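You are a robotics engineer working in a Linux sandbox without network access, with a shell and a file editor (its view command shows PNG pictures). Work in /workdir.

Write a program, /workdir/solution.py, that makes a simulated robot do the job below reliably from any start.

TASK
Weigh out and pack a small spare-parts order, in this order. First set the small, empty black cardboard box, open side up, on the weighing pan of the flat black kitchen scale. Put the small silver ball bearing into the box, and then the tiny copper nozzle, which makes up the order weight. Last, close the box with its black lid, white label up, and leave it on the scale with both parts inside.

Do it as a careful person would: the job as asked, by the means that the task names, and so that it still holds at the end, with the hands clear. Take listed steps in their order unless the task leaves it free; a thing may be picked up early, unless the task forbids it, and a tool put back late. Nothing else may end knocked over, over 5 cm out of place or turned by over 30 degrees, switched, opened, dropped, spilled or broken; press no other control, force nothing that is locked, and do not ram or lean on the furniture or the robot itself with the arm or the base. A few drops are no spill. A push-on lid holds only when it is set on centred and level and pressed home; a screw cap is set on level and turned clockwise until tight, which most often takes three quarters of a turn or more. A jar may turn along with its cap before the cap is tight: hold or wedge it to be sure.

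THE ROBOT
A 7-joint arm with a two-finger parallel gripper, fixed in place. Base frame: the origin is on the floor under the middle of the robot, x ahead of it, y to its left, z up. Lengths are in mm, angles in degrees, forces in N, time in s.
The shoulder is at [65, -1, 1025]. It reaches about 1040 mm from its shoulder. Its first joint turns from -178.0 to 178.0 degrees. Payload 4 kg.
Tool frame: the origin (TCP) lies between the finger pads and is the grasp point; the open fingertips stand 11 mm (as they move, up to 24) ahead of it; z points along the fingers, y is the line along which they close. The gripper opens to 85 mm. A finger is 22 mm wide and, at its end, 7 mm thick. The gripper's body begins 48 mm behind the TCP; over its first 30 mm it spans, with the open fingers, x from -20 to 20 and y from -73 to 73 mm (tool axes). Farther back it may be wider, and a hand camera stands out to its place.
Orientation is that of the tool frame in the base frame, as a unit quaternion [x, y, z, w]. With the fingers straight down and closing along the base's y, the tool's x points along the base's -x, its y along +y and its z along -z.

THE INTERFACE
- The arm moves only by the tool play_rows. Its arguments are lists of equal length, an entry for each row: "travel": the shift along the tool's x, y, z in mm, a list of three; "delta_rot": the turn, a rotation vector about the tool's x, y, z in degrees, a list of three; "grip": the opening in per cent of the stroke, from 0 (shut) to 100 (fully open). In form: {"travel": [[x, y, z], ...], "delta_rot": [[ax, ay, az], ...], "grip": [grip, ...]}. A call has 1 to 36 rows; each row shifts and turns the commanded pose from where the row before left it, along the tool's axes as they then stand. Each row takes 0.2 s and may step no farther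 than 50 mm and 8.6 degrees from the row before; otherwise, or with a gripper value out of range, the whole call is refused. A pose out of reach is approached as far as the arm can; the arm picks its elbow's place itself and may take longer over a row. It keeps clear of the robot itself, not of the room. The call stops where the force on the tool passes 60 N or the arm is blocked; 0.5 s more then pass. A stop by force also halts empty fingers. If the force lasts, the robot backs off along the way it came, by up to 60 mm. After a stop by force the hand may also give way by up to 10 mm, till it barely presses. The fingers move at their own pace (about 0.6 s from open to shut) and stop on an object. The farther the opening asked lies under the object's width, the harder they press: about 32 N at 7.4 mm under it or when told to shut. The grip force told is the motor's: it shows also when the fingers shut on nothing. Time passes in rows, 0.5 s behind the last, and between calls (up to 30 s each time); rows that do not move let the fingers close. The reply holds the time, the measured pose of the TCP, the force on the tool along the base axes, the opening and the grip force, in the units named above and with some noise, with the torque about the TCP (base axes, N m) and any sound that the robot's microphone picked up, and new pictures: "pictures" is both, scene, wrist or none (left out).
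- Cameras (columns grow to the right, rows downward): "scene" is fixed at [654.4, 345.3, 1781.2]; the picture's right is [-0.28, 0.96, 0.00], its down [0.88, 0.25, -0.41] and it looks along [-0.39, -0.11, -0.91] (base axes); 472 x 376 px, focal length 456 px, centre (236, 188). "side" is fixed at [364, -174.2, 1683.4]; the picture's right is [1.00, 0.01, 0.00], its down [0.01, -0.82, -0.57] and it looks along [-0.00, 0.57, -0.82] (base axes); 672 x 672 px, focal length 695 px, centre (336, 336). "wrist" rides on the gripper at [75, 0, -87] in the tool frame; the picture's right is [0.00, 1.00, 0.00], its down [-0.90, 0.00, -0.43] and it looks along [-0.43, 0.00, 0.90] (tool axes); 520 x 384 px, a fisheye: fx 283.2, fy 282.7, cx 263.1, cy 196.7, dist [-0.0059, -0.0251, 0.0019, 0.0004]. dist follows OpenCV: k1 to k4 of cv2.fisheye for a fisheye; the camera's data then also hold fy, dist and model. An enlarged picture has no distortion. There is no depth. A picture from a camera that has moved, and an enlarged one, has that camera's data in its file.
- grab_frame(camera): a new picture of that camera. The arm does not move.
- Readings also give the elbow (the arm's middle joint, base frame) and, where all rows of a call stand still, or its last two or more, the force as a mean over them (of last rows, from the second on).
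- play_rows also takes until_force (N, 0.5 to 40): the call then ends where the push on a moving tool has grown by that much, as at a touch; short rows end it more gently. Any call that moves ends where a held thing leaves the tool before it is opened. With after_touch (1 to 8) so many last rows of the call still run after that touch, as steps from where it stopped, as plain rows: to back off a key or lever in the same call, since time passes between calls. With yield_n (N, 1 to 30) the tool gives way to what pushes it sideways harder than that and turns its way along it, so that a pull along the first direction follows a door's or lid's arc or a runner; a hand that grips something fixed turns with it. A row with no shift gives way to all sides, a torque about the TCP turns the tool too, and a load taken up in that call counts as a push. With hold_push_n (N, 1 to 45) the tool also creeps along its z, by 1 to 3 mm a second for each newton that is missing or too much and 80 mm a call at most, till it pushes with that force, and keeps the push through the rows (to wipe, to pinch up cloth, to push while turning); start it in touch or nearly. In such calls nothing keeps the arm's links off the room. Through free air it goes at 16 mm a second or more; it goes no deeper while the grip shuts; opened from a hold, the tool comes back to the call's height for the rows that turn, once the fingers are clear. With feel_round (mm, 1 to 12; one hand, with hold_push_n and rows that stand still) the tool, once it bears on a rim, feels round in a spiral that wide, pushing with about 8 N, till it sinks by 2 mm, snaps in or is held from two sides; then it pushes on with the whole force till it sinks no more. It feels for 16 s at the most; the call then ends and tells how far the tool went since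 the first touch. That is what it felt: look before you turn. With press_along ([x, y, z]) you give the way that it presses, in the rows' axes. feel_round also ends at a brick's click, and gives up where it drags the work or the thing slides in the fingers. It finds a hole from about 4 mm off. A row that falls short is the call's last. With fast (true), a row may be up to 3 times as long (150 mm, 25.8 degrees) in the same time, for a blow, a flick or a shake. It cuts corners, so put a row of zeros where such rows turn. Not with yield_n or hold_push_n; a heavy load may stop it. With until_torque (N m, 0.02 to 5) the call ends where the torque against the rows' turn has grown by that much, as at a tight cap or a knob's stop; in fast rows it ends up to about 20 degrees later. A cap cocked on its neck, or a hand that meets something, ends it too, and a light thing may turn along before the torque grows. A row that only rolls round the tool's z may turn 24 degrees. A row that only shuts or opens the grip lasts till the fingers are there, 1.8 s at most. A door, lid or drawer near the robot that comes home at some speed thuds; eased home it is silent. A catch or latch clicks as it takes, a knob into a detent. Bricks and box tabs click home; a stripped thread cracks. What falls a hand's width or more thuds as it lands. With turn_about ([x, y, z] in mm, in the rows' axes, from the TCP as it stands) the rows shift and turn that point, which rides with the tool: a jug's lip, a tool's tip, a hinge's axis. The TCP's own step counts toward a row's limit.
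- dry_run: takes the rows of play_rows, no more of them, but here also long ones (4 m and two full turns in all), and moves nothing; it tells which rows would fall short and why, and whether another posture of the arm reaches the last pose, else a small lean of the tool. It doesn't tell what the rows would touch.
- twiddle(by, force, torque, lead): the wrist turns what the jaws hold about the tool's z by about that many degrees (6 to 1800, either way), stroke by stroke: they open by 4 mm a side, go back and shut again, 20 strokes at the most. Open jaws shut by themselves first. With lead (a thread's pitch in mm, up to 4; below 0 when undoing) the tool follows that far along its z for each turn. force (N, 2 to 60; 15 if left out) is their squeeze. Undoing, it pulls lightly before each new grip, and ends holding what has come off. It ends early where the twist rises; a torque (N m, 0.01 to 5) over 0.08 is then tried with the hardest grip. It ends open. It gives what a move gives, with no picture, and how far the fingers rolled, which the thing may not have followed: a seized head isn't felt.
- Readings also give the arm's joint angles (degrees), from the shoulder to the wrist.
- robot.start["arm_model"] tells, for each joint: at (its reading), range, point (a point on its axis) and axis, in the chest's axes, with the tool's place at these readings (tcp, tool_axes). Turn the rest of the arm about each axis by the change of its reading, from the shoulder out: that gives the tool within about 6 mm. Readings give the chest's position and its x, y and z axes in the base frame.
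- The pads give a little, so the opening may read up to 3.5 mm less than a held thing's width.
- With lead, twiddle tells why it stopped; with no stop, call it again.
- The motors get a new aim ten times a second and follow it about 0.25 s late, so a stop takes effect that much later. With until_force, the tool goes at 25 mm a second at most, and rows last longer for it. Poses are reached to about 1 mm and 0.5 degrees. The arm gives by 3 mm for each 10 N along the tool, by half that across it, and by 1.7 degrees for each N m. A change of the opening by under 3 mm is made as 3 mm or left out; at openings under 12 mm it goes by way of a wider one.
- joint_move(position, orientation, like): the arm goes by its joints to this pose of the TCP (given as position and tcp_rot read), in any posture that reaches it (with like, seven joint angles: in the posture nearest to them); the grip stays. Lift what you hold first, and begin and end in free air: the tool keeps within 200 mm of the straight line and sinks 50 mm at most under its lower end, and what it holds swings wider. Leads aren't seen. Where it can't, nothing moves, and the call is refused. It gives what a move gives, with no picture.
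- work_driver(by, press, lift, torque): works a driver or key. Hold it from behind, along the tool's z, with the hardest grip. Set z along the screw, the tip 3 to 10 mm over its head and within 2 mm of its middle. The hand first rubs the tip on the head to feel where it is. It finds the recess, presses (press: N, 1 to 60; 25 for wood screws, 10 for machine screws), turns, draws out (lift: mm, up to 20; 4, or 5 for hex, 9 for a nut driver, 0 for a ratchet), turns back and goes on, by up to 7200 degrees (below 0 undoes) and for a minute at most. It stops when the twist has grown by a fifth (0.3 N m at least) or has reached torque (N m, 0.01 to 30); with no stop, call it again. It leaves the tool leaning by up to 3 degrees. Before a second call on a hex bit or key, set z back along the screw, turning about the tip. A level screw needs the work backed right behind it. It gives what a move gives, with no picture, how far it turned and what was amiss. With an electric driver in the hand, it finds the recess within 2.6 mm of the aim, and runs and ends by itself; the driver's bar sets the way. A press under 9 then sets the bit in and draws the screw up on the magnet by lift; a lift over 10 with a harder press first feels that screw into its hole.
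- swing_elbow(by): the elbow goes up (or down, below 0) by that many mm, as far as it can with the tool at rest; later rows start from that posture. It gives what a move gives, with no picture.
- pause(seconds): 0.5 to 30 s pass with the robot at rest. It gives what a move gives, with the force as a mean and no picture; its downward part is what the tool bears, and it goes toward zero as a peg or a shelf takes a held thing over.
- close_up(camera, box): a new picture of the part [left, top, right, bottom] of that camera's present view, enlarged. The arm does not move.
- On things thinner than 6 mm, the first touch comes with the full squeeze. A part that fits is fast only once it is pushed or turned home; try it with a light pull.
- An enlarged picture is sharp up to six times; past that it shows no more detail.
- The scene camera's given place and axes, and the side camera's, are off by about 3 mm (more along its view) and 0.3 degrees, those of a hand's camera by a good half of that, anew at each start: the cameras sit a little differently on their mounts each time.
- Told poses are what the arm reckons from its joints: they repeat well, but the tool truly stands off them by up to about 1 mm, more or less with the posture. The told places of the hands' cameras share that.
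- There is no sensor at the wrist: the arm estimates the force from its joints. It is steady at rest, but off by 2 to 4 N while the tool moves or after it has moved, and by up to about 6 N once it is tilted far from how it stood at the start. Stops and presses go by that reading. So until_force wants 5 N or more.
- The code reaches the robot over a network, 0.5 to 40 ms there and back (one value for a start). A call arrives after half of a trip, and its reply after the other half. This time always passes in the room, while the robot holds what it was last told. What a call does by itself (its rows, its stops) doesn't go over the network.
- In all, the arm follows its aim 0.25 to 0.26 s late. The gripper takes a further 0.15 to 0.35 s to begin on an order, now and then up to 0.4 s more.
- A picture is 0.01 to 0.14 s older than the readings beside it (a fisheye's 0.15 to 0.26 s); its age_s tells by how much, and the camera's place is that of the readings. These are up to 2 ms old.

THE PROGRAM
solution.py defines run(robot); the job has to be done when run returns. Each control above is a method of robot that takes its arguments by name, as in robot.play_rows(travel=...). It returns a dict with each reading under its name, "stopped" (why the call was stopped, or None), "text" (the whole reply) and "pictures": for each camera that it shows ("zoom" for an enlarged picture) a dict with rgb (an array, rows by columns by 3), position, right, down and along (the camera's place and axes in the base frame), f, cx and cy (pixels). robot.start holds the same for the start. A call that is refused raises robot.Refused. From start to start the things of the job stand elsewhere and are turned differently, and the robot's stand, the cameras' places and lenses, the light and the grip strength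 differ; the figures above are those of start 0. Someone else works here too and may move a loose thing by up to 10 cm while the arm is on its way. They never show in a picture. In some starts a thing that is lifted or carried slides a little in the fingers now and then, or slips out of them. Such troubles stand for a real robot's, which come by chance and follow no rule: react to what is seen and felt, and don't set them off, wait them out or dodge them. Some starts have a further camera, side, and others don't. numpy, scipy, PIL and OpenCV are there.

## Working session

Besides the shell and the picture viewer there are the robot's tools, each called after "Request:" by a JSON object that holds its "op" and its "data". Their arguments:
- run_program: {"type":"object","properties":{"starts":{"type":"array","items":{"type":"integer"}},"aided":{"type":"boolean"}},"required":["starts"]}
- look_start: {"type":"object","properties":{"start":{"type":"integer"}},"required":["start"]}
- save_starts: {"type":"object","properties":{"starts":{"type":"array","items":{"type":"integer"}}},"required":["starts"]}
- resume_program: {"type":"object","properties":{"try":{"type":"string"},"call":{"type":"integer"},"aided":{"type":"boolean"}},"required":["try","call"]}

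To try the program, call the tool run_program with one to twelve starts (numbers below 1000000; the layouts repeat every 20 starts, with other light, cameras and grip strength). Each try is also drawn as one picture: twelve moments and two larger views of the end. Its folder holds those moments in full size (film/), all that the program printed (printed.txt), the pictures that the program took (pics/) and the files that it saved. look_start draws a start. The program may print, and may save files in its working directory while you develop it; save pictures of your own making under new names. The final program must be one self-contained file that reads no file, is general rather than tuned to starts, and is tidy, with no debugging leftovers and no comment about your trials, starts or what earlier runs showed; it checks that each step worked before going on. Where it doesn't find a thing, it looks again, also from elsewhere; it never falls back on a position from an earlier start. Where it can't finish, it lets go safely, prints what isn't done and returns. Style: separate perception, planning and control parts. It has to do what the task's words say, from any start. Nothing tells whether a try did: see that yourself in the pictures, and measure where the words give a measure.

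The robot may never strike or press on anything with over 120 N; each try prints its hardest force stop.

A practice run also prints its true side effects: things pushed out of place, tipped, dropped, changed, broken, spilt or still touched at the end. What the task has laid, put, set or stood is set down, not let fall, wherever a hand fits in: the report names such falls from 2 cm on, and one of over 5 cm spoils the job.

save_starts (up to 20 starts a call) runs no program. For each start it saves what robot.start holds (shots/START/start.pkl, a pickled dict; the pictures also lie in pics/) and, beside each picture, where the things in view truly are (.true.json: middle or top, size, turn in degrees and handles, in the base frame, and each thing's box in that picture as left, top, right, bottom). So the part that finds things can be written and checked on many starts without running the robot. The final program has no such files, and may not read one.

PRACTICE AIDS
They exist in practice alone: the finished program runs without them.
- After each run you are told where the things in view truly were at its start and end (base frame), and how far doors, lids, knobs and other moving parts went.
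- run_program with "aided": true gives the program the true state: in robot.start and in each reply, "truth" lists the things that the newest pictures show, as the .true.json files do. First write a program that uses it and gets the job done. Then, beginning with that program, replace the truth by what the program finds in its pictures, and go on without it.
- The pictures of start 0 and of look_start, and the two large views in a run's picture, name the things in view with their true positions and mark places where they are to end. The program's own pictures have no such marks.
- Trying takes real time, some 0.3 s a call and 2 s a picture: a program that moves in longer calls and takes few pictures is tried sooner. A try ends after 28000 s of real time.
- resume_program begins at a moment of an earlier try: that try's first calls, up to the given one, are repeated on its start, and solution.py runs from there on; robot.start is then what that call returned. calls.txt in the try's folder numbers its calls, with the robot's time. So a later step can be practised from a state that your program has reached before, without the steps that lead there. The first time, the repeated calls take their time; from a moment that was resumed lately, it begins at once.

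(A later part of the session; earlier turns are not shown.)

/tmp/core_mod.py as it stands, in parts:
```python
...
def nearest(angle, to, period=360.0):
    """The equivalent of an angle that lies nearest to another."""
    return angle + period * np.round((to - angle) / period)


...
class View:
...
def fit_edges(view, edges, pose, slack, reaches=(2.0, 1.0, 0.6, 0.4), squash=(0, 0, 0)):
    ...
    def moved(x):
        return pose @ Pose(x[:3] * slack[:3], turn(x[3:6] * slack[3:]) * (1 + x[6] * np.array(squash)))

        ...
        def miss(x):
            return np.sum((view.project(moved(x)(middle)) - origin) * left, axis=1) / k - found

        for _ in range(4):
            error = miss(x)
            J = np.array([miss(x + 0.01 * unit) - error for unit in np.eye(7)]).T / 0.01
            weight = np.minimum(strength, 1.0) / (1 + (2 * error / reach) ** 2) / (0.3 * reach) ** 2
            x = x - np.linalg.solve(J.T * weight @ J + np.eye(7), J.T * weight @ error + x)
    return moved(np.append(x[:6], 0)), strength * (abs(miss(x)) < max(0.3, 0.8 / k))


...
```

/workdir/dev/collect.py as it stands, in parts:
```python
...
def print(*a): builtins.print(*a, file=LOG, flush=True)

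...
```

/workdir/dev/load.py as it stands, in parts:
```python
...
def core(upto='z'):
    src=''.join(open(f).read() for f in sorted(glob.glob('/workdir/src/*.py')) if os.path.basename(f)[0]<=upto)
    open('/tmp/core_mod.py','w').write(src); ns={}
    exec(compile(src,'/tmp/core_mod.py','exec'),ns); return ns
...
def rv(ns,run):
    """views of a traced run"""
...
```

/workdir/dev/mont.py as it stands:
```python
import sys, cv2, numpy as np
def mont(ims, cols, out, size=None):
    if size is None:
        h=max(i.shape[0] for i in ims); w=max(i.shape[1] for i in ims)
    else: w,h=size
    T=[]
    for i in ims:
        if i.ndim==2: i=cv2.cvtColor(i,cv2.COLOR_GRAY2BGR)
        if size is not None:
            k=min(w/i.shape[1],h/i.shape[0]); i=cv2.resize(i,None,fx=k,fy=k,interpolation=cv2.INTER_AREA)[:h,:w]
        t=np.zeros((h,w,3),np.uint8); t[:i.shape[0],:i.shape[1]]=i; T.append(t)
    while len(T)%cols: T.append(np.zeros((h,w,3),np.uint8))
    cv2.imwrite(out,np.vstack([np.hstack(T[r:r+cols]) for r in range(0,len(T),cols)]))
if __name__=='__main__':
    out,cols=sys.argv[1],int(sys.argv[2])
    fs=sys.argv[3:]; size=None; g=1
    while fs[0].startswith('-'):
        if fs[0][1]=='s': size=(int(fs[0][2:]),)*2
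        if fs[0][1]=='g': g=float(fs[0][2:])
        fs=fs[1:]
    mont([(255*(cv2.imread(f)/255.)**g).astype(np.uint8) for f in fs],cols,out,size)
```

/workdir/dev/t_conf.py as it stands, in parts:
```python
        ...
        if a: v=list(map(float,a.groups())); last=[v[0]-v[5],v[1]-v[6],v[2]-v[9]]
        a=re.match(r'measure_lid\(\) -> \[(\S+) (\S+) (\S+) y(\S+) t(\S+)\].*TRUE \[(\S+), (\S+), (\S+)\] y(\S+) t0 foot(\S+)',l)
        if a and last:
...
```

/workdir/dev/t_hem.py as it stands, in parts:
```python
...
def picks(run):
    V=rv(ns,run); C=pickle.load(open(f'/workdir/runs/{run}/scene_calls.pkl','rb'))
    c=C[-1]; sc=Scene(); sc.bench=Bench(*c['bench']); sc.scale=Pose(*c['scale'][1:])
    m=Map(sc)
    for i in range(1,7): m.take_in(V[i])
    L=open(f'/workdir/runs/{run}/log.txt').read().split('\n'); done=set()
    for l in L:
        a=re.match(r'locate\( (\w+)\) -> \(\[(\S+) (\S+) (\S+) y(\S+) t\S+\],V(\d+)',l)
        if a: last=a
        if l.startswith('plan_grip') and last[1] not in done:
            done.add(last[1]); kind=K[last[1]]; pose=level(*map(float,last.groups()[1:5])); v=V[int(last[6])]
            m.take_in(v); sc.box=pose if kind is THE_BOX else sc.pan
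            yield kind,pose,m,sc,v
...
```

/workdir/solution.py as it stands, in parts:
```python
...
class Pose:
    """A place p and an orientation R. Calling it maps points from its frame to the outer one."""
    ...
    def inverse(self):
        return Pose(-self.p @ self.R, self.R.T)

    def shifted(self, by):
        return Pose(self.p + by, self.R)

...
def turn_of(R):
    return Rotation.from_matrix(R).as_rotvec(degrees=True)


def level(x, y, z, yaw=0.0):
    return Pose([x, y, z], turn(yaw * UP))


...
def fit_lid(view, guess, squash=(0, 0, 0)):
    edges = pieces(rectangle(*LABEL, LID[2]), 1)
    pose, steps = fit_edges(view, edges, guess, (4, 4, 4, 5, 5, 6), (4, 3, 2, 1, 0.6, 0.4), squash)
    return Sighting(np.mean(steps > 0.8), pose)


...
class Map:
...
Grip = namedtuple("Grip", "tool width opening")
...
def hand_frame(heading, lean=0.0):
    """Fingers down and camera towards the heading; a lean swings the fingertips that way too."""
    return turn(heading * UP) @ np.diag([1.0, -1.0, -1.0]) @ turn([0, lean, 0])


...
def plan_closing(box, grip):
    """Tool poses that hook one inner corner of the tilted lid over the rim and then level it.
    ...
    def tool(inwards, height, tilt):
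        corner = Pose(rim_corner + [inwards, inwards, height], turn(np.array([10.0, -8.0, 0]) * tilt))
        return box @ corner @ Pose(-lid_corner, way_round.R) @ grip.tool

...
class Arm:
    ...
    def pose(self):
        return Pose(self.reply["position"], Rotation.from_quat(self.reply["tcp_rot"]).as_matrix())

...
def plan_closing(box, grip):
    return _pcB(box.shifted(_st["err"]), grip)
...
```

Request:
{"op": "run_program", "data": {"starts": [130,310,217,315,319,306], "aided": true}}

```text
start 130: the program ran to its end; ended at 365 s after 312 calls; force stops 0; side effects: none; picture: runs/027_start130/film.png
truly, at the start (base frame, mm): nozzle box middle [424.0, 234.0, 887.0], turned 158.0 degrees; kitchen scale pan top [409.0, 508.0, 898.0], turned -45.0 degrees; ball bearing middle [574.0, 137.0, 883.0], turned 143.0 degrees; copper nozzle middle [578.0, 279.0, 886.0], turned -49.0 degrees; nozzle box lid middle [346.0, 332.0, 886.0], turned 144.0 degrees; kitchen scale tare button middle [374.0, 395.0, 899.0], slid to -0.0 (shut 0.0, open 2.0); kitchen scale middle [396.0, 495.0, 889.0], turned -45.0 degrees
truly, at the end (base frame, mm): nozzle box middle [406.0, 548.0, 905.0], turned -136.0 degrees; kitchen scale pan top [409.0, 508.0, 898.0], turned -45.0 degrees; ball bearing middle [406.0, 542.0, 903.0], turned -98.0 degrees; copper nozzle middle [415.0, 558.0, 906.0], turned -18.0 degrees; nozzle box lid middle [406.0, 549.0, 908.0], turned -136.0 degrees; kitchen scale middle [396.0, 495.0, 889.0], turned -45.0 degrees; kitchen scale tare button middle [374.0, 395.0, 899.0], slid to -0.0 (shut 0.0, open 2.0); frame corner screw middle [317.0, 702.0, 902.0], turned to 0.0 degrees (shut 0.0, open 1440.0); frame corner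 middle [354.0, 708.0, 889.0], turned -45.0 degrees; steel parts dish middle [686.0, 495.0, 901.0], turned -45.0 degrees; orange test cube middle [664.0, 644.0, 890.0], turned 5.0 degrees; glass wash jar middle [226.0, 820.0, 925.0], turned -45.0 degrees; white test cube middle [705.0, 621.0, 890.0], turned -20.0 degrees; blue test cube middle [724.0, 580.0, 890.0], turned -45.0 degrees; filament dryer dial middle [476.0, 873.0, 923.0], turned to 0.0 degrees (shut 0.0, open 180.0); filament dryer cord middle [649.0, 778.0, 891.0]
truly, parts that move: kitchen scale tare button slides from 0 (shut) to 2 (open) mm: -0 at the start, -0 to -0 on the way, -0 at the end; spares case latch slides from 0 (shut) to 26 (open) mm: 0 at the start, 0 to 0 on the way, 0 at the end; spares case lid turns from 0 (shut) to 96 (open) degrees: -0 at the start, -0 to -0 on the way, -0 at the end; frame corner screw turns from 0 (shut) to 1440 (open) degrees: 0 at the start, 0 to 0 on the way, 0 at the end; filament dryer dial turns from 0 (shut) to 180 (open) degrees: 0 at the start, 0 to 0 on the way, 0 at the end
Done: the box stands closed on the scale with the bearing and the nozzle in it.

start 310: the program ran to its end; ended at 367 s after 314 calls; force stops 0; side effects: none; picture: runs/027_start310/film.png
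truly, at the start (base frame, mm): nozzle box middle [424.0, 234.0, 887.0], turned 158.0 degrees; kitchen scale pan top [409.0, 508.0, 898.0], turned -45.0 degrees; ball bearing middle [574.0, 137.0, 883.0], turned 143.0 degrees; copper nozzle middle [578.0, 279.0, 886.0], turned -49.0 degrees; nozzle box lid middle [346.0, 332.0, 886.0], turned 144.0 degrees; kitchen scale tare button middle [374.0, 395.0, 899.0], slid to -0.0 (shut 0.0, open 2.0)
truly, at the end (base frame, mm): nozzle box middle [409.0, 539.0, 905.0], turned -135.0 degrees; kitchen scale pan top [409.0, 508.0, 898.0], turned -45.0 degrees; ball bearing middle [411.0, 534.0, 903.0], turned -97.0 degrees; copper nozzle middle [418.0, 551.0, 906.0], turned -6.0 degrees; nozzle box lid middle [409.0, 540.0, 908.0], turned -135.0 degrees; kitchen scale middle [396.0, 495.0, 889.0], turned -45.0 degrees; kitchen scale tare button middle [374.0, 395.0, 899.0], slid to -0.0 (shut 0.0, open 2.0); frame corner screw middle [317.0, 702.0, 902.0], turned to 0.0 degrees (shut 0.0, open 1440.0); frame corner middle [354.0, 708.0, 889.0], turned -45.0 degrees; steel parts dish middle [686.0, 495.0, 901.0], turned -45.0 degrees; orange test cube middle [664.0, 644.0, 890.0], turned 5.0 degrees; white test cube middle [705.0, 621.0, 890.0], turned -20.0 degrees; glass wash jar middle [226.0, 820.0, 925.0], turned -45.0 degrees; blue test cube middle [724.0, 580.0, 890.0], turned -45.0 degrees; filament dryer dial middle [476.0, 873.0, 923.0], turned to 0.0 degrees (shut 0.0, open 180.0); filament dryer cord middle [649.0, 778.0, 891.0]
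truly, parts that move: kitchen scale tare button slides from 0 (shut) to 2 (open) mm: -0 at the start, -0 to -0 on the way, -0 at the end; spares case latch slides from 0 (shut) to 26 (open) mm: 0 at the start, 0 to 0 on the way, 0 at the end; spares case lid turns from 0 (shut) to 96 (open) degrees: -0 at the start, -0 to -0 on the way, -0 at the end; frame corner screw turns from 0 (shut) to 1440 (open) degrees: 0 at the start, 0 to 0 on the way, 0 at the end; filament dryer dial turns from 0 (shut) to 180 (open) degrees: 0 at the start, 0 to 0 on the way, 0 at the end
Done: the box stands closed on the scale with the bearing and the nozzle in it.

start 217: the program ran to its end; ended at 365 s after 304 calls; force stops 0; side effects: none; picture: runs/027_start217/film.png
truly, at the start (base frame, mm): nozzle box middle [533.0, 393.0, 887.0], turned -21.0 degrees; kitchen scale pan top [444.0, 543.0, 898.0], turned -45.0 degrees; ball bearing middle [467.0, 376.0, 883.0], turned 96.0 degrees; copper nozzle middle [623.0, 227.0, 886.0], turned -137.0 degrees; nozzle box lid middle [598.0, 180.0, 886.0], turned 40.0 degrees; kitchen scale tare button middle [409.0, 431.0, 899.0], slid to -0.0 (shut 0.0, open 2.0)
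truly, at the end (base frame, mm): nozzle box middle [437.0, 581.0, 905.0], turned 45.0 degrees; kitchen scale pan top [444.0, 543.0, 898.0], turned -45.0 degrees; ball bearing middle [439.0, 576.0, 903.0], turned -176.0 degrees; copper nozzle middle [448.0, 592.0, 906.0], turned -129.0 degrees; nozzle box lid middle [438.0, 582.0, 908.0], turned 45.0 degrees; kitchen scale middle [431.0, 531.0, 889.0], turned -45.0 degrees; kitchen scale tare button middle [409.0, 431.0, 899.0], slid to -0.0 (shut 0.0, open 2.0); frame corner screw middle [352.0, 737.0, 902.0], turned to 0.0 degrees (shut 0.0, open 1440.0); frame corner middle [389.0, 744.0, 889.0], turned -45.0 degrees; steel parts dish middle [721.0, 531.0, 901.0], turned -45.0 degrees; orange test cube middle [700.0, 679.0, 890.0], turned 5.0 degrees; glass wash jar middle [261.0, 856.0, 925.0], turned -45.0 degrees; white test cube middle [741.0, 656.0, 890.0], turned -20.0 degrees; blue test cube middle [759.0, 615.0, 890.0], turned -45.0 degrees; filament dryer dial middle [512.0, 908.0, 923.0], turned to 0.0 degrees (shut 0.0, open 180.0); filament dryer cord middle [684.0, 813.0, 891.0]
truly, parts that move: kitchen scale tare button slides from 0 (shut) to 2 (open) mm: -0 at the start, -0 to -0 on the way, -0 at the end; spares case latch slides from 0 (shut) to 26 (open) mm: 0 at the start, 0 to 0 on the way, 0 at the end; spares case lid turns from 0 (shut) to 96 (open) degrees: -0 at the start, -0 to -0 on the way, -0 at the end; frame corner screw turns from 0 (shut) to 1440 (open) degrees: 0 at the start, 0 to 0 on the way, 0 at the end; filament dryer dial turns from 0 (shut) to 180 (open) degrees: 0 at the start, 0 to 0 on the way, 0 at the end
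Done: the box stands closed on the scale with the bearing and the nozzle in it.

start 315: the program ran to its end; ended at 390 s after 345 calls; force stops 0; side effects: none; picture: runs/027_start315/film.png
truly, at the start (base frame, mm): nozzle box middle [441.0, 320.0, 887.0], turned -54.0 degrees; kitchen scale pan top [409.0, 508.0, 898.0], turned -45.0 degrees; ball bearing middle [568.0, 437.0, 883.0], turned 65.0 degrees; copper nozzle middle [576.0, 298.0, 886.0], turned -69.0 degrees; nozzle box lid middle [558.0, 241.0, 886.0], turned 68.0 degrees; kitchen scale tare button middle [374.0, 395.0, 899.0], slid to -0.0 (shut 0.0, open 2.0); kitchen scale middle [396.0, 495.0, 889.0], turned -45.0 degrees
truly, at the end (base frame, mm): nozzle box middle [406.0, 542.0, 905.0], turned -136.0 degrees; kitchen scale pan top [409.0, 508.0, 898.0], turned -45.0 degrees; ball bearing middle [408.0, 537.0, 903.0], turned 140.0 degrees; copper nozzle middle [412.0, 554.0, 903.0], turned 134.0 degrees; nozzle box lid middle [406.0, 543.0, 908.0], turned 44.0 degrees; kitchen scale middle [396.0, 495.0, 889.0], turned -45.0 degrees; kitchen scale tare button middle [374.0, 395.0, 899.0], slid to -0.0 (shut 0.0, open 2.0); frame corner screw middle [317.0, 702.0, 902.0], turned to 0.0 degrees (shut 0.0, open 1440.0); frame corner middle [354.0, 708.0, 889.0], turned -45.0 degrees; steel parts dish middle [686.0, 495.0, 901.0], turned -45.0 degrees; orange test cube middle [664.0, 644.0, 890.0], turned 5.0 degrees; white test cube middle [705.0, 621.0, 890.0], turned -20.0 degrees; glass wash jar middle [226.0, 820.0, 925.0], turned -45.0 degrees; blue test cube middle [724.0, 580.0, 890.0], turned -45.0 degrees; filament dryer dial middle [476.0, 873.0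, 923.0], turned to 0.0 degrees (shut 0.0, open 180.0); filament dryer cord middle [649.0, 778.0, 891.0]
truly, parts that move: kitchen scale tare button slides from 0 (shut) to 2 (open) mm: -0 at the start, -0 to -0 on the way, -0 at the end; spares case latch slides from 0 (shut) to 26 (open) mm: 0 at the start, 0 to 0 on the way, 0 at the end; spares case lid turns from 0 (shut) to 96 (open) degrees: -0 at the start, -0 to -0 on the way, -0 at the end; frame corner screw turns from 0 (shut) to 1440 (open) degrees: 0 at the start, 0 to 0 on the way, 0 at the end; filament dryer dial turns from 0 (shut) to 180 (open) degrees: 0 at the start, 0 to 0 on the way, 0 at the end
Trying again: the thing slipped out of the fingers.
Trying again: the thing slipped out of the fingers.
Done: the box stands closed on the scale with the bearing and the nozzle in it.

start 319: the program ran to its end; ended at 396 s after 323 calls; force stops 0; side effects: none; picture: runs/027_start319/film.png
truly, at the start (base frame, mm): nozzle box middle [599.0, 322.0, 887.0], turned 25.0 degrees; kitchen scale pan top [444.0, 472.0, 898.0], turned -45.0 degrees; ball bearing middle [661.0, 111.0, 883.0], turned 81.0 degrees; copper nozzle middle [577.0, 122.0, 886.0], turned -52.0 degrees; nozzle box lid middle [445.0, 189.0, 886.0], turned -38.0 degrees
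truly, at the end (base frame, mm): nozzle box middle [445.0, 506.0, 905.0], turned 45.0 degrees; kitchen scale pan top [444.0, 472.0, 898.0], turned -45.0 degrees; ball bearing middle [446.0, 499.0, 903.0], turned -160.0 degrees; copper nozzle middle [452.0, 515.0, 906.0], turned -17.0 degrees; nozzle box lid middle [445.0, 507.0, 908.0], turned 45.0 degrees; kitchen scale middle [431.0, 460.0, 889.0], turned -45.0 degrees; kitchen scale tare button middle [409.0, 360.0, 899.0], slid to -0.0 (shut 0.0, open 2.0); frame corner screw middle [352.0, 666.0, 902.0], turned to 0.0 degrees (shut 0.0, open 1440.0); frame corner middle [390.0, 673.0, 889.0], turned -45.0 degrees; steel parts dish middle [721.0, 460.0, 901.0], turned -45.0 degrees; orange test cube middle [700.0, 608.0, 890.0], turned 5.0 degrees; white test cube middle [741.0, 585.0, 890.0], turned -20.0 degrees; glass wash jar middle [262.0, 785.0, 925.0], turned -45.0 degrees; blue test cube middle [759.0, 544.0, 890.0], turned -45.0 degrees; filament dryer dial middle [512.0, 837.0, 923.0], turned to 0.0 degrees (shut 0.0, open 180.0); filament dryer cord middle [684.0, 742.0, 891.0]
truly, parts that move: kitchen scale tare button slides from 0 (shut) to 2 (open) mm: -0 at the start, -0 to -0 on the way, -0 at the end; spares case latch slides from 0 (shut) to 26 (open) mm: 0 at the start, 0 to 0 on the way, 0 at the end; spares case lid turns from 0 (shut) to 96 (open) degrees: -0 at the start, -0 to -0 on the way, -0 at the end; frame corner screw turns from 0 (shut) to 1440 (open) degrees: 0 at the start, 0 to 0 on the way, 0 at the end; filament dryer dial turns from 0 (shut) to 180 (open) degrees: 0 at the start, 0 to 0 on the way, 0 at the end; printer door turns from 0 (shut) to 100 (open) degrees: 57.1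 at the start, 57.1 to 57.1 on the way, 57.1 at the end; print bed slides from -34 (shut) to 66 (open) mm: 0 at the start, 0 to 0 on the way, 0 at the end
Done: the box stands closed on the scale with the bearing and the nozzle in it.

start 306: the program ran to its end; ended at 363 s after 308 calls; force stops 0; side effects: none; picture: runs/027_start306/film.png
truly, at the start (base frame, mm): nozzle box middle [554.0, 210.0, 887.0], turned 22.0 degrees; kitchen scale pan top [409.0, 508.0, 898.0], turned -45.0 degrees; ball bearing middle [761.0, 121.0, 883.0], turned 15.0 degrees; copper nozzle middle [636.0, 207.0, 886.0], turned 133.0 degrees; nozzle box lid middle [433.0, 359.0, 886.0], turned 41.0 degrees; kitchen scale tare button middle [374.0, 395.0, 899.0], slid to -0.0 (shut 0.0, open 2.0)
truly, at the end (base frame, mm): nozzle box middle [402.0, 538.0, 905.0], turned 45.0 degrees; kitchen scale pan top [409.0, 508.0, 898.0], turned -45.0 degrees; ball bearing middle [405.0, 531.0, 903.0], turned 136.0 degrees; copper nozzle middle [412.0, 549.0, 906.0], turned 165.0 degrees; nozzle box lid middle [402.0, 539.0, 908.0], turned 45.0 degrees; kitchen scale middle [396.0, 495.0, 889.0], turned -45.0 degrees; kitchen scale tare button middle [374.0, 395.0, 899.0], slid to -0.0 (shut 0.0, open 2.0); frame corner screw middle [317.0, 702.0, 902.0], turned to 0.0 degrees (shut 0.0, open 1440.0); frame corner middle [354.0, 708.0, 889.0], turned -45.0 degrees; steel parts dish middle [686.0, 495.0, 901.0], turned -45.0 degrees; orange test cube middle [664.0, 644.0, 890.0], turned 5.0 degrees; glass wash jar middle [226.0, 820.0, 925.0], turned -45.0 degrees; white test cube middle [705.0, 621.0, 890.0], turned -20.0 degrees; blue test cube middle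 [724.0, 580.0, 890.0], turned -45.0 degrees; filament dryer dial middle [476.0, 873.0, 923.0], turned to 0.0 degrees (shut 0.0, open 180.0); filament dryer cord middle [649.0, 778.0, 891.0]
truly, parts that move: kitchen scale tare button slides from 0 (shut) to 2 (open) mm: -0 at the start, -0 to -0 on the way, -0 at the end; spares case latch slides from 0 (shut) to 26 (open) mm: 0 at the start, 0 to 0 on the way, 0 at the end; spares case lid turns from 0 (shut) to 96 (open) degrees: -0 at the start, -0 to -0 on the way, -0 at the end; frame corner screw turns from 0 (shut) to 1440 (open) degrees: 0 at the start, 0 to 0 on the way, 0 at the end; filament dryer dial turns from 0 (shut) to 180 (open) degrees: 0 at the start, 0 to 0 on the way, 0 at the end; printer door turns from 0 (shut) to 100 (open) degrees: 57.1 at the start, 57.1 to 57.1 on the way, 57.1 at the end; printer menu dial turns from 0 (shut) to 240 (open) degrees: 0 at the start, 0 to 0 on the way, 0 at the end
Done: the box stands closed on the scale with the bearing and the nozzle in it.
```

```bash
cd /workdir && for d in runs/027_*; do echo -n "$(basename $d): "; grep STRESS $d/log.txt | sed -E 's/STRESS (.) (ok|FAIL) (True|False) \[[^]]*\] \(([0-9.]+), ([0-9.]+), ([-0-9.]+)\).*/\1\2:\4\/\5\/\6/' | tr '\n' ' '; echo; done; for d in runs/026_*; do echo -n "$(basename $d): "; grep -E "play_ n(16|18) " $d/log.txt | grep -E "w(4[345]|5[789])" | grep -E " 9[23][0-9].[0-9] y" | sed -E 's/.*play_ n(1[68]) \[[0-9.]+ [0-9.]+ ([0-9.]+).* w([0-9.]+)\/.*, ([-0-9.]+)\] j3.*/n\1:\2\/\4/' | tr '\n' ' '; echo; done
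```

```text
027_start130: Eok:19.8/57.7/-0.3 Eok:22.7/58.8/-1.0 Eok:22.9/58.8/-0.9 Eok:23.3/58.8/-0.1 Eok:19.6/58.8/0.3 Eok:20.4/58.8/0.8 Eok:22.2/58.8/0.2 
027_start217: Nok:18.8/43.6/0.3 Eok:26.8/59.2/2.3 Eok:24.0/58.7/2.0 Eok:27.8/58.7/1.1 Eok:24.3/58.7/0.5 Eok:24.7/58.7/0.8 Eok:27.4/58.7/1.0 
027_start306: Eok:12.6/58.0/1.0 Eok:15.7/58.8/-1.4 Eok:16.6/58.8/-0.7 Eok:16.4/58.8/-1.6 Eok:15.8/59.2/-0.5 Eok:16.2/58.8/0.1 Eok:16.0/58.8/-1.6 
027_start310: Nok:19.4/44.1/-0.6 Eok:18.8/59.2/-1.8 Eok:19.1/59.2/-2.8 Eok:18.7/59.2/-1.1 Eok:18.8/58.9/-2.2 Eok:19.1/58.9/-2.9 Eok:19.1/58.9/-3.5 
027_start315: Nok:16.2/44.1/0.8 Eok:20.3/58.9/-0.2 Eok:19.7/59.2/1.2 Eok:19.7/58.9/0.2 Eok:17.0/58.0/0.0 Eok:20.4/58.9/0.3 Eok:19.9/58.9/0.0 
027_start319: Nok:19.3/43.9/0.1 Eok:23.0/58.7/0.3 Eok:20.0/58.7/-0.5 Eok:22.5/59.1/1.3 Eok:19.6/58.7/0.2 Eok:19.7/58.7/0.3 Eok:20.4/58.7/0.4 
026_start11: n18:932.6/-0.5 n16:937.9/-0.6 n18:931.0/-1.5 n16:936.6/-1.6 n18:932.7/-1.2 n16:935.8/-1.8 n18:935.0/-1.4 n16:936.1/0.2 
026_start13: n18:933.4/-1.1 n16:930.5/1.1 n18:929.3/1.0 n16:936.9/7.9 n18:934.5/0.2 n16:936.5/0.2 n18:935.6/0.0 n16:935.8/11.4 n18:932.3/0.3 
026_start130: n18:933.5/3.3 n16:933.9/0.0 n18:932.2/0.9 n16:936.0/0.0 n18:932.3/-0.2 n16:934.5/-0.5 n18:931.7/-0.5 n16:934.7/-0.1 
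026_start17: n18:933.0/-1.2 n16:933.3/0.5 n18:933.3/-0.4 n16:935.6/-0.3 n18:938.5/0.4 n16:939.7/-0.5 
026_start2: n18:931.6/0.7 n16:932.7/-0.9 n16:933.5/1.6 n18:933.1/1.7 n16:934.7/0.3 n18:930.4/0.0 n16:934.3/0.0 
026_start3: n18:936.3/5.0 
026_start6: n18:930.7/1.6 n18:930.7/1.0 n16:932.3/0.1 n18:936.1/1.6 n16:935.5/0.1 n16:932.4/0.8 
026_start8: n18:930.6/1.2 n16:931.8/0.2 n18:931.2/-0.2 n16:932.8/0.6 n18:932.1/0.7 n16:935.1/1.2 n18:930.9/0.6 n16:933.7/1.4 
```

```bash
cd /workdir && grep -E "^ *(#12[0-9]) " runs/026_start130/log.txt | cut -c1-60; sed -n '122,129p' runs/026_start130/calls.txt; cat > dev/t_hook.py <<'EOF'
from load import *
ns=core(); globals().update(ns)
V=rv(ns,'026_start130'); v=V[50]
guess=level(407,499,931.5,-136.5); guess=Pose(guess.p, v.tool.R@hand_frame(-90).T)
lid=fit_lid(v,guess,np.array([0.03,0,0])); print(lid.score,lid.pose.p,lid.pose.yaw,lid.pose.tilt, v.tool.p)
grip=Grip(lid.pose.inverse()@v.tool,58.8,70.8); print(grip.tool.p, turn_of(grip.tool.R@hand_frame(-90).T))
box=level(407.2,506.1,897.7,43.9).shifted(np.array([-0.7,-1,0.7]))
above,hook,home=plan_closing(box,grip); print(above.p,hook[3].p,hook[7].p,hook[-1].p)
rows=[a.inverse()@b for a,b in zip([above]+hook,hook)]
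T=[r.p.round(4).tolist() for r in rows]; R=[turn_of(r.R).round(4).tolist() for r in rows]
open('/workdir/solution.py','w').write(f'''
import numpy as np, cv2
T={T}
R={R}
def run(robot):
    ims=[]
    for a,b in [(0,4),(4,6),(6,8),(8,10),(10,12),(12,13),(13,14),(14,15),(15,16),(16,18)]:
        r=robot.play_rows(travel=T[a:b],delta_rot=R[a:b],grip=[100*54/85]*(b-a))
        z=robot.close_up(camera="wrist",box=[190,130,340,280])
        t={{t["name"]:t for t in z["truth"]}}
        print(b,r["position"],r["wrist_force"],r["width"],*[(t[n]["centre"],t[n]["yaw"],t[n]["tilt"]) for n in ("nozzle box","nozzle box lid") if n in t])
''')
EOF
python3 dev/t_hook.py
```

```text
   #120 play_ n5 [433.4 365.2 943.9 y53.1 t0.6] w58.1/20.5 F
   #121 play_ n12 [452.8 458.3 944.1 y133.5 t0.3] w58.1/20.3
   #124 play_ n4 [408.1 495.5 951.8 y134.1 t13.3] w58.1/20.2
   #126 play_ n2 [408.1 495.3 948.3 y134.1 t13.3] w58.1/19.8
   #127 play_ n2 [407.3 496.7 948.3 y134.6 t13.4] w58.1/19.7
   #128 play_ n18 [406.8 510.8 933.5 y133.6 t0.8] w58.1/19.6
   #129 play_ n19 [406.4 512.3 921.6 y133.6 t0.9] w58.8/18.9
122 143.6 s close_up
123 143.7 s close_up
124 145.0 s play_rows
125 145.1 s close_up
126 146.0 s play_rows
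127 146.9 s play_rows
128 151.0 s play_rows
129 155.3 s play_rows
1.0 [407.41 500.79 930.71] -137.1098114125843 12.818029780064943 [408.1 495.5 951.8]
[ 0.03  0.64 21.74] [-0.64 -0.   -0.27]
[407.38 496.4  947.81] [407.38 496.4  938.31] [407.48 501.34 938.31] [407.02 509.78 930.64]
```

Request:
{"op": "resume_program", "data": {"try": "026_start130", "call": 127, "aided": true}}

```text
start 130: the program ran to its end; ended at 156 s after 20 calls; force stops 0; side effects: nozzle box lid is still touched; picture: runs/028_start130/film.png
truly, at the start (base frame, mm): nozzle box middle [424.0, 234.0, 887.0], turned 158.0 degrees; kitchen scale pan top [409.0, 508.0, 898.0], turned -45.0 degrees; ball bearing middle [574.0, 137.0, 883.0], turned 143.0 degrees; copper nozzle middle [578.0, 279.0, 886.0], turned -49.0 degrees; nozzle box lid middle [346.0, 332.0, 886.0], turned 144.0 degrees; kitchen scale tare button middle [374.0, 395.0, 899.0], slid to -0.0 (shut 0.0, open 2.0); kitchen scale middle [396.0, 495.0, 889.0], turned -45.0 degrees
truly, at the end (base frame, mm): nozzle box middle [407.0, 512.0, 907.0], turned -136.0 degrees; kitchen scale pan top [409.0, 508.0, 898.0], turned -45.0 degrees; ball bearing middle [408.0, 507.0, 905.0], turned -96.0 degrees; copper nozzle middle [415.0, 523.0, 907.0], turned -17.0 degrees; nozzle box lid middle [406.0, 511.0, 919.0], turned -136.0 degrees; kitchen scale middle [396.0, 495.0, 889.0], turned -45.0 degrees; kitchen scale tare button middle [374.0, 395.0, 899.0], slid to -0.0 (shut 0.0, open 2.0); frame corner middle [354.0, 708.0, 889.0], turned -45.0 degrees; steel parts dish middle [686.0, 495.0, 901.0], turned -45.0 degrees; orange test cube middle [664.0, 644.0, 890.0], turned 5.0 degrees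; white test cube middle [705.0, 621.0, 890.0], turned -20.0 degrees; blue test cube middle [724.0, 580.0, 890.0], turned -45.0 degrees; filament dryer cord middle [649.0, 778.0, 891.0]; spares case latch middle [768.0, 301.0, 965.0], slid to 0.0 (shut 0.0, open 26.0); battery charger middle [795.0, 710.0, 901.0], turned -45.0 degrees
truly, parts that move: kitchen scale tare button slides from 0 (shut) to 2 (open) mm: -0 at the start, -0 to -0 on the way, -0 at the end; spares case latch slides from 0 (shut) to 26 (open) mm: 0 at the start, 0 to 0 on the way, 0 at the end; spares case lid turns from 0 (shut) to 96 (open) degrees: -0 at the start, -0 to -0 on the way, -0 at the end; frame corner screw turns from 0 (shut) to 1440 (open) degrees: 0 at the start, 0 to 0 on the way, 0 at the end; filament dryer dial turns from 0 (shut) to 180 (open) degrees: 0 at the start, 0 to 0 on the way, 0 at the end
4 [406.8, 496.7, 939.0] [-0.7, 0.1, 1.4] 58.1 ([407.0, 506.0, 905.0], -136.0, 0) ([406.0, 500.0, 925.0], -137.0, 13)
6 [407.5, 499.4, 938.5] [-0.9, -0.6, 0.1] 58.1 ([407.0, 506.0, 905.0], -136.0, 0) ([406.0, 503.0, 924.0], -137.0, 13)
8 [407.6, 501.7, 938.6] [-0.2, -0.9, -0.8] 58.1 ([407.0, 507.0, 905.0], -136.0, 0) ([407.0, 506.0, 924.0], -137.0, 13)
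10 [407.5, 504.1, 936.4] [-0.6, -0.8, -0.4] 58.1 ([407.0, 508.0, 905.0], -136.0, 0) ([406.0, 507.0, 922.0], -136.0, 10)
12 [407.4, 505.1, 935.4] [0.7, 0.8, -0.6] 58.1 ([407.0, 509.0, 905.0], -137.0, 0) ([406.0, 508.0, 921.0], -136.0, 8)
13 [406.7, 506.5, 934.9] [0.7, -0.5, -0.6] 58.1 ([407.0, 510.0, 905.0], -136.0, 0) ([406.0, 509.0, 921.0], -136.0, 7)
14 [407.2, 507.2, 934.1] [-0.3, 0.2, 0.0] 58.1 ([407.0, 511.0, 905.0], -136.0, 0) ([406.0, 509.0, 920.0], -136.0, 5)
15 [407.4, 508.3, 933.8] [0.0, -0.1, 1.3] 58.1 ([407.0, 511.0, 905.0], -136.0, 0) ([406.0, 510.0, 919.0], -136.0, 4)
16 [406.5, 508.8, 933.9] [-0.6, 1.2, 0.9] 58.1 ([406.0, 511.0, 905.0], -136.0, 0) ([406.0, 510.0, 919.0], -136.0, 3)
18 [406.9, 510.8, 933.4] [-0.6, 0.1, 4.1] 58.1 ([407.0, 512.0, 907.0], -136.0, 4) ([406.0, 511.0, 919.0], -136.0, 0)
```

```bash
cd /workdir && cat > dev/t_sq.py <<'EOF'
from load import *
import re
src=''.join(open(f).read() for f in sorted(glob.glob('/workdir/src/*.py')))
src=src.replace("    return moved(np.append(x[:6], 0)),","    LAST[:]=[x[6]*0.03]\n    return moved(np.append(x[:6], 0)),")
ns={'LAST':[0]}; exec(src,ns); globals().update(ns)
for run in sys.argv[1:]:
    V=rv(ns,run); L=open(f'/workdir/runs/{run}/log.txt').read().split('\n'); out=run
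    n=0;w=None
    for i,l in enumerate(L):
        a=re.search(r' w([\d.]+)/([\d.]+) ',l)
        if a: w=a.groups()
        a=re.match(r'(?:contents)\( V(\d+)',l)
        if a: n=int(a[1])
        a=re.match(r'measure_lid\(\) -> \[(\S+) (\S+) (\S+) y(\S+) t(\S+)\]',l)
        if a:
            n+=1; v=V[n]; p=list(map(float,a.groups())); ask=float(w[0])>50
            R=min((v.tool.R@hand_frame(h).T for h in (0,90,180,270)),key=lambda R:abs(nearest(Pose(R=R).yaw-p[3],0)))
            f=fit_lid(v,Pose(p[:3],R),np.array([0.03,0,0] if ask else [0,0.03,0]))
            out+=f" | w{w[0]}/{w[1]} sq{ns['LAST'][0]*(58.8 if ask else 44.8):.1f}"
            if out.count('|')>=6: break
    print(out)
EOF
python3 dev/t_sq.py 024_start130 027_start130 027_start217 027_start306 027_start310 024_start314 024_start319 023_start310
```

```text
024_start130 | w57.7/19.1 sq-1.1 | w57.7/19.1 sq-1.1 | w58.8/18.4 sq-1.0 | w58.8/18.9 sq-1.1 | w58.8/18.3 sq-1.1 | w58.8/18.7 sq-0.8
027_start130 | w57.7/19.9 sq-1.2 | w57.7/19.5 sq-1.2 | w58.8/21.5 sq-0.0 | w58.8/22.9 sq-0.0 | w58.8/22.6 sq-0.0 | w58.8/22.9 sq-0.0
027_start217 | w43.6/19.3 sq-1.3 | w43.6/19.2 sq-1.5 | w44.4/22.8 sq-0.9 | w59.2/27.4 sq0.7 | w59.2/27.0 sq0.4 | w59.2/27.3 sq0.6
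027_start306 | w58.0/13.0 sq-0.7 | w58.0/12.8 sq-0.9 | w58.8/15.9 sq-0.0 | w58.8/16.1 sq0.1 | w58.8/16.9 sq-0.0 | w58.8/16.3 sq0.0
027_start310 | w44.1/20.0 sq-0.9 | w44.1/20.1 sq-0.8 | w44.7/20.6 sq0.0 | w59.2/18.8 sq-0.1 | w59.2/19.1 sq-0.1 | w59.2/19.4 sq-0.1
024_start314 | w44.4/12.6 sq-0.7 | w44.4/12.4 sq-0.7 | w44.9/15.1 sq-0.0
024_start319 | w43.9/17.9 sq-0.8 | w43.9/18.0 sq-1.2 | w44.9/20.9 sq0.2
023_start310 | w58.0/18.2 sq-1.2 | w58.0/19.2 sq-1.2 | w59.2/20.3 sq-0.1
```

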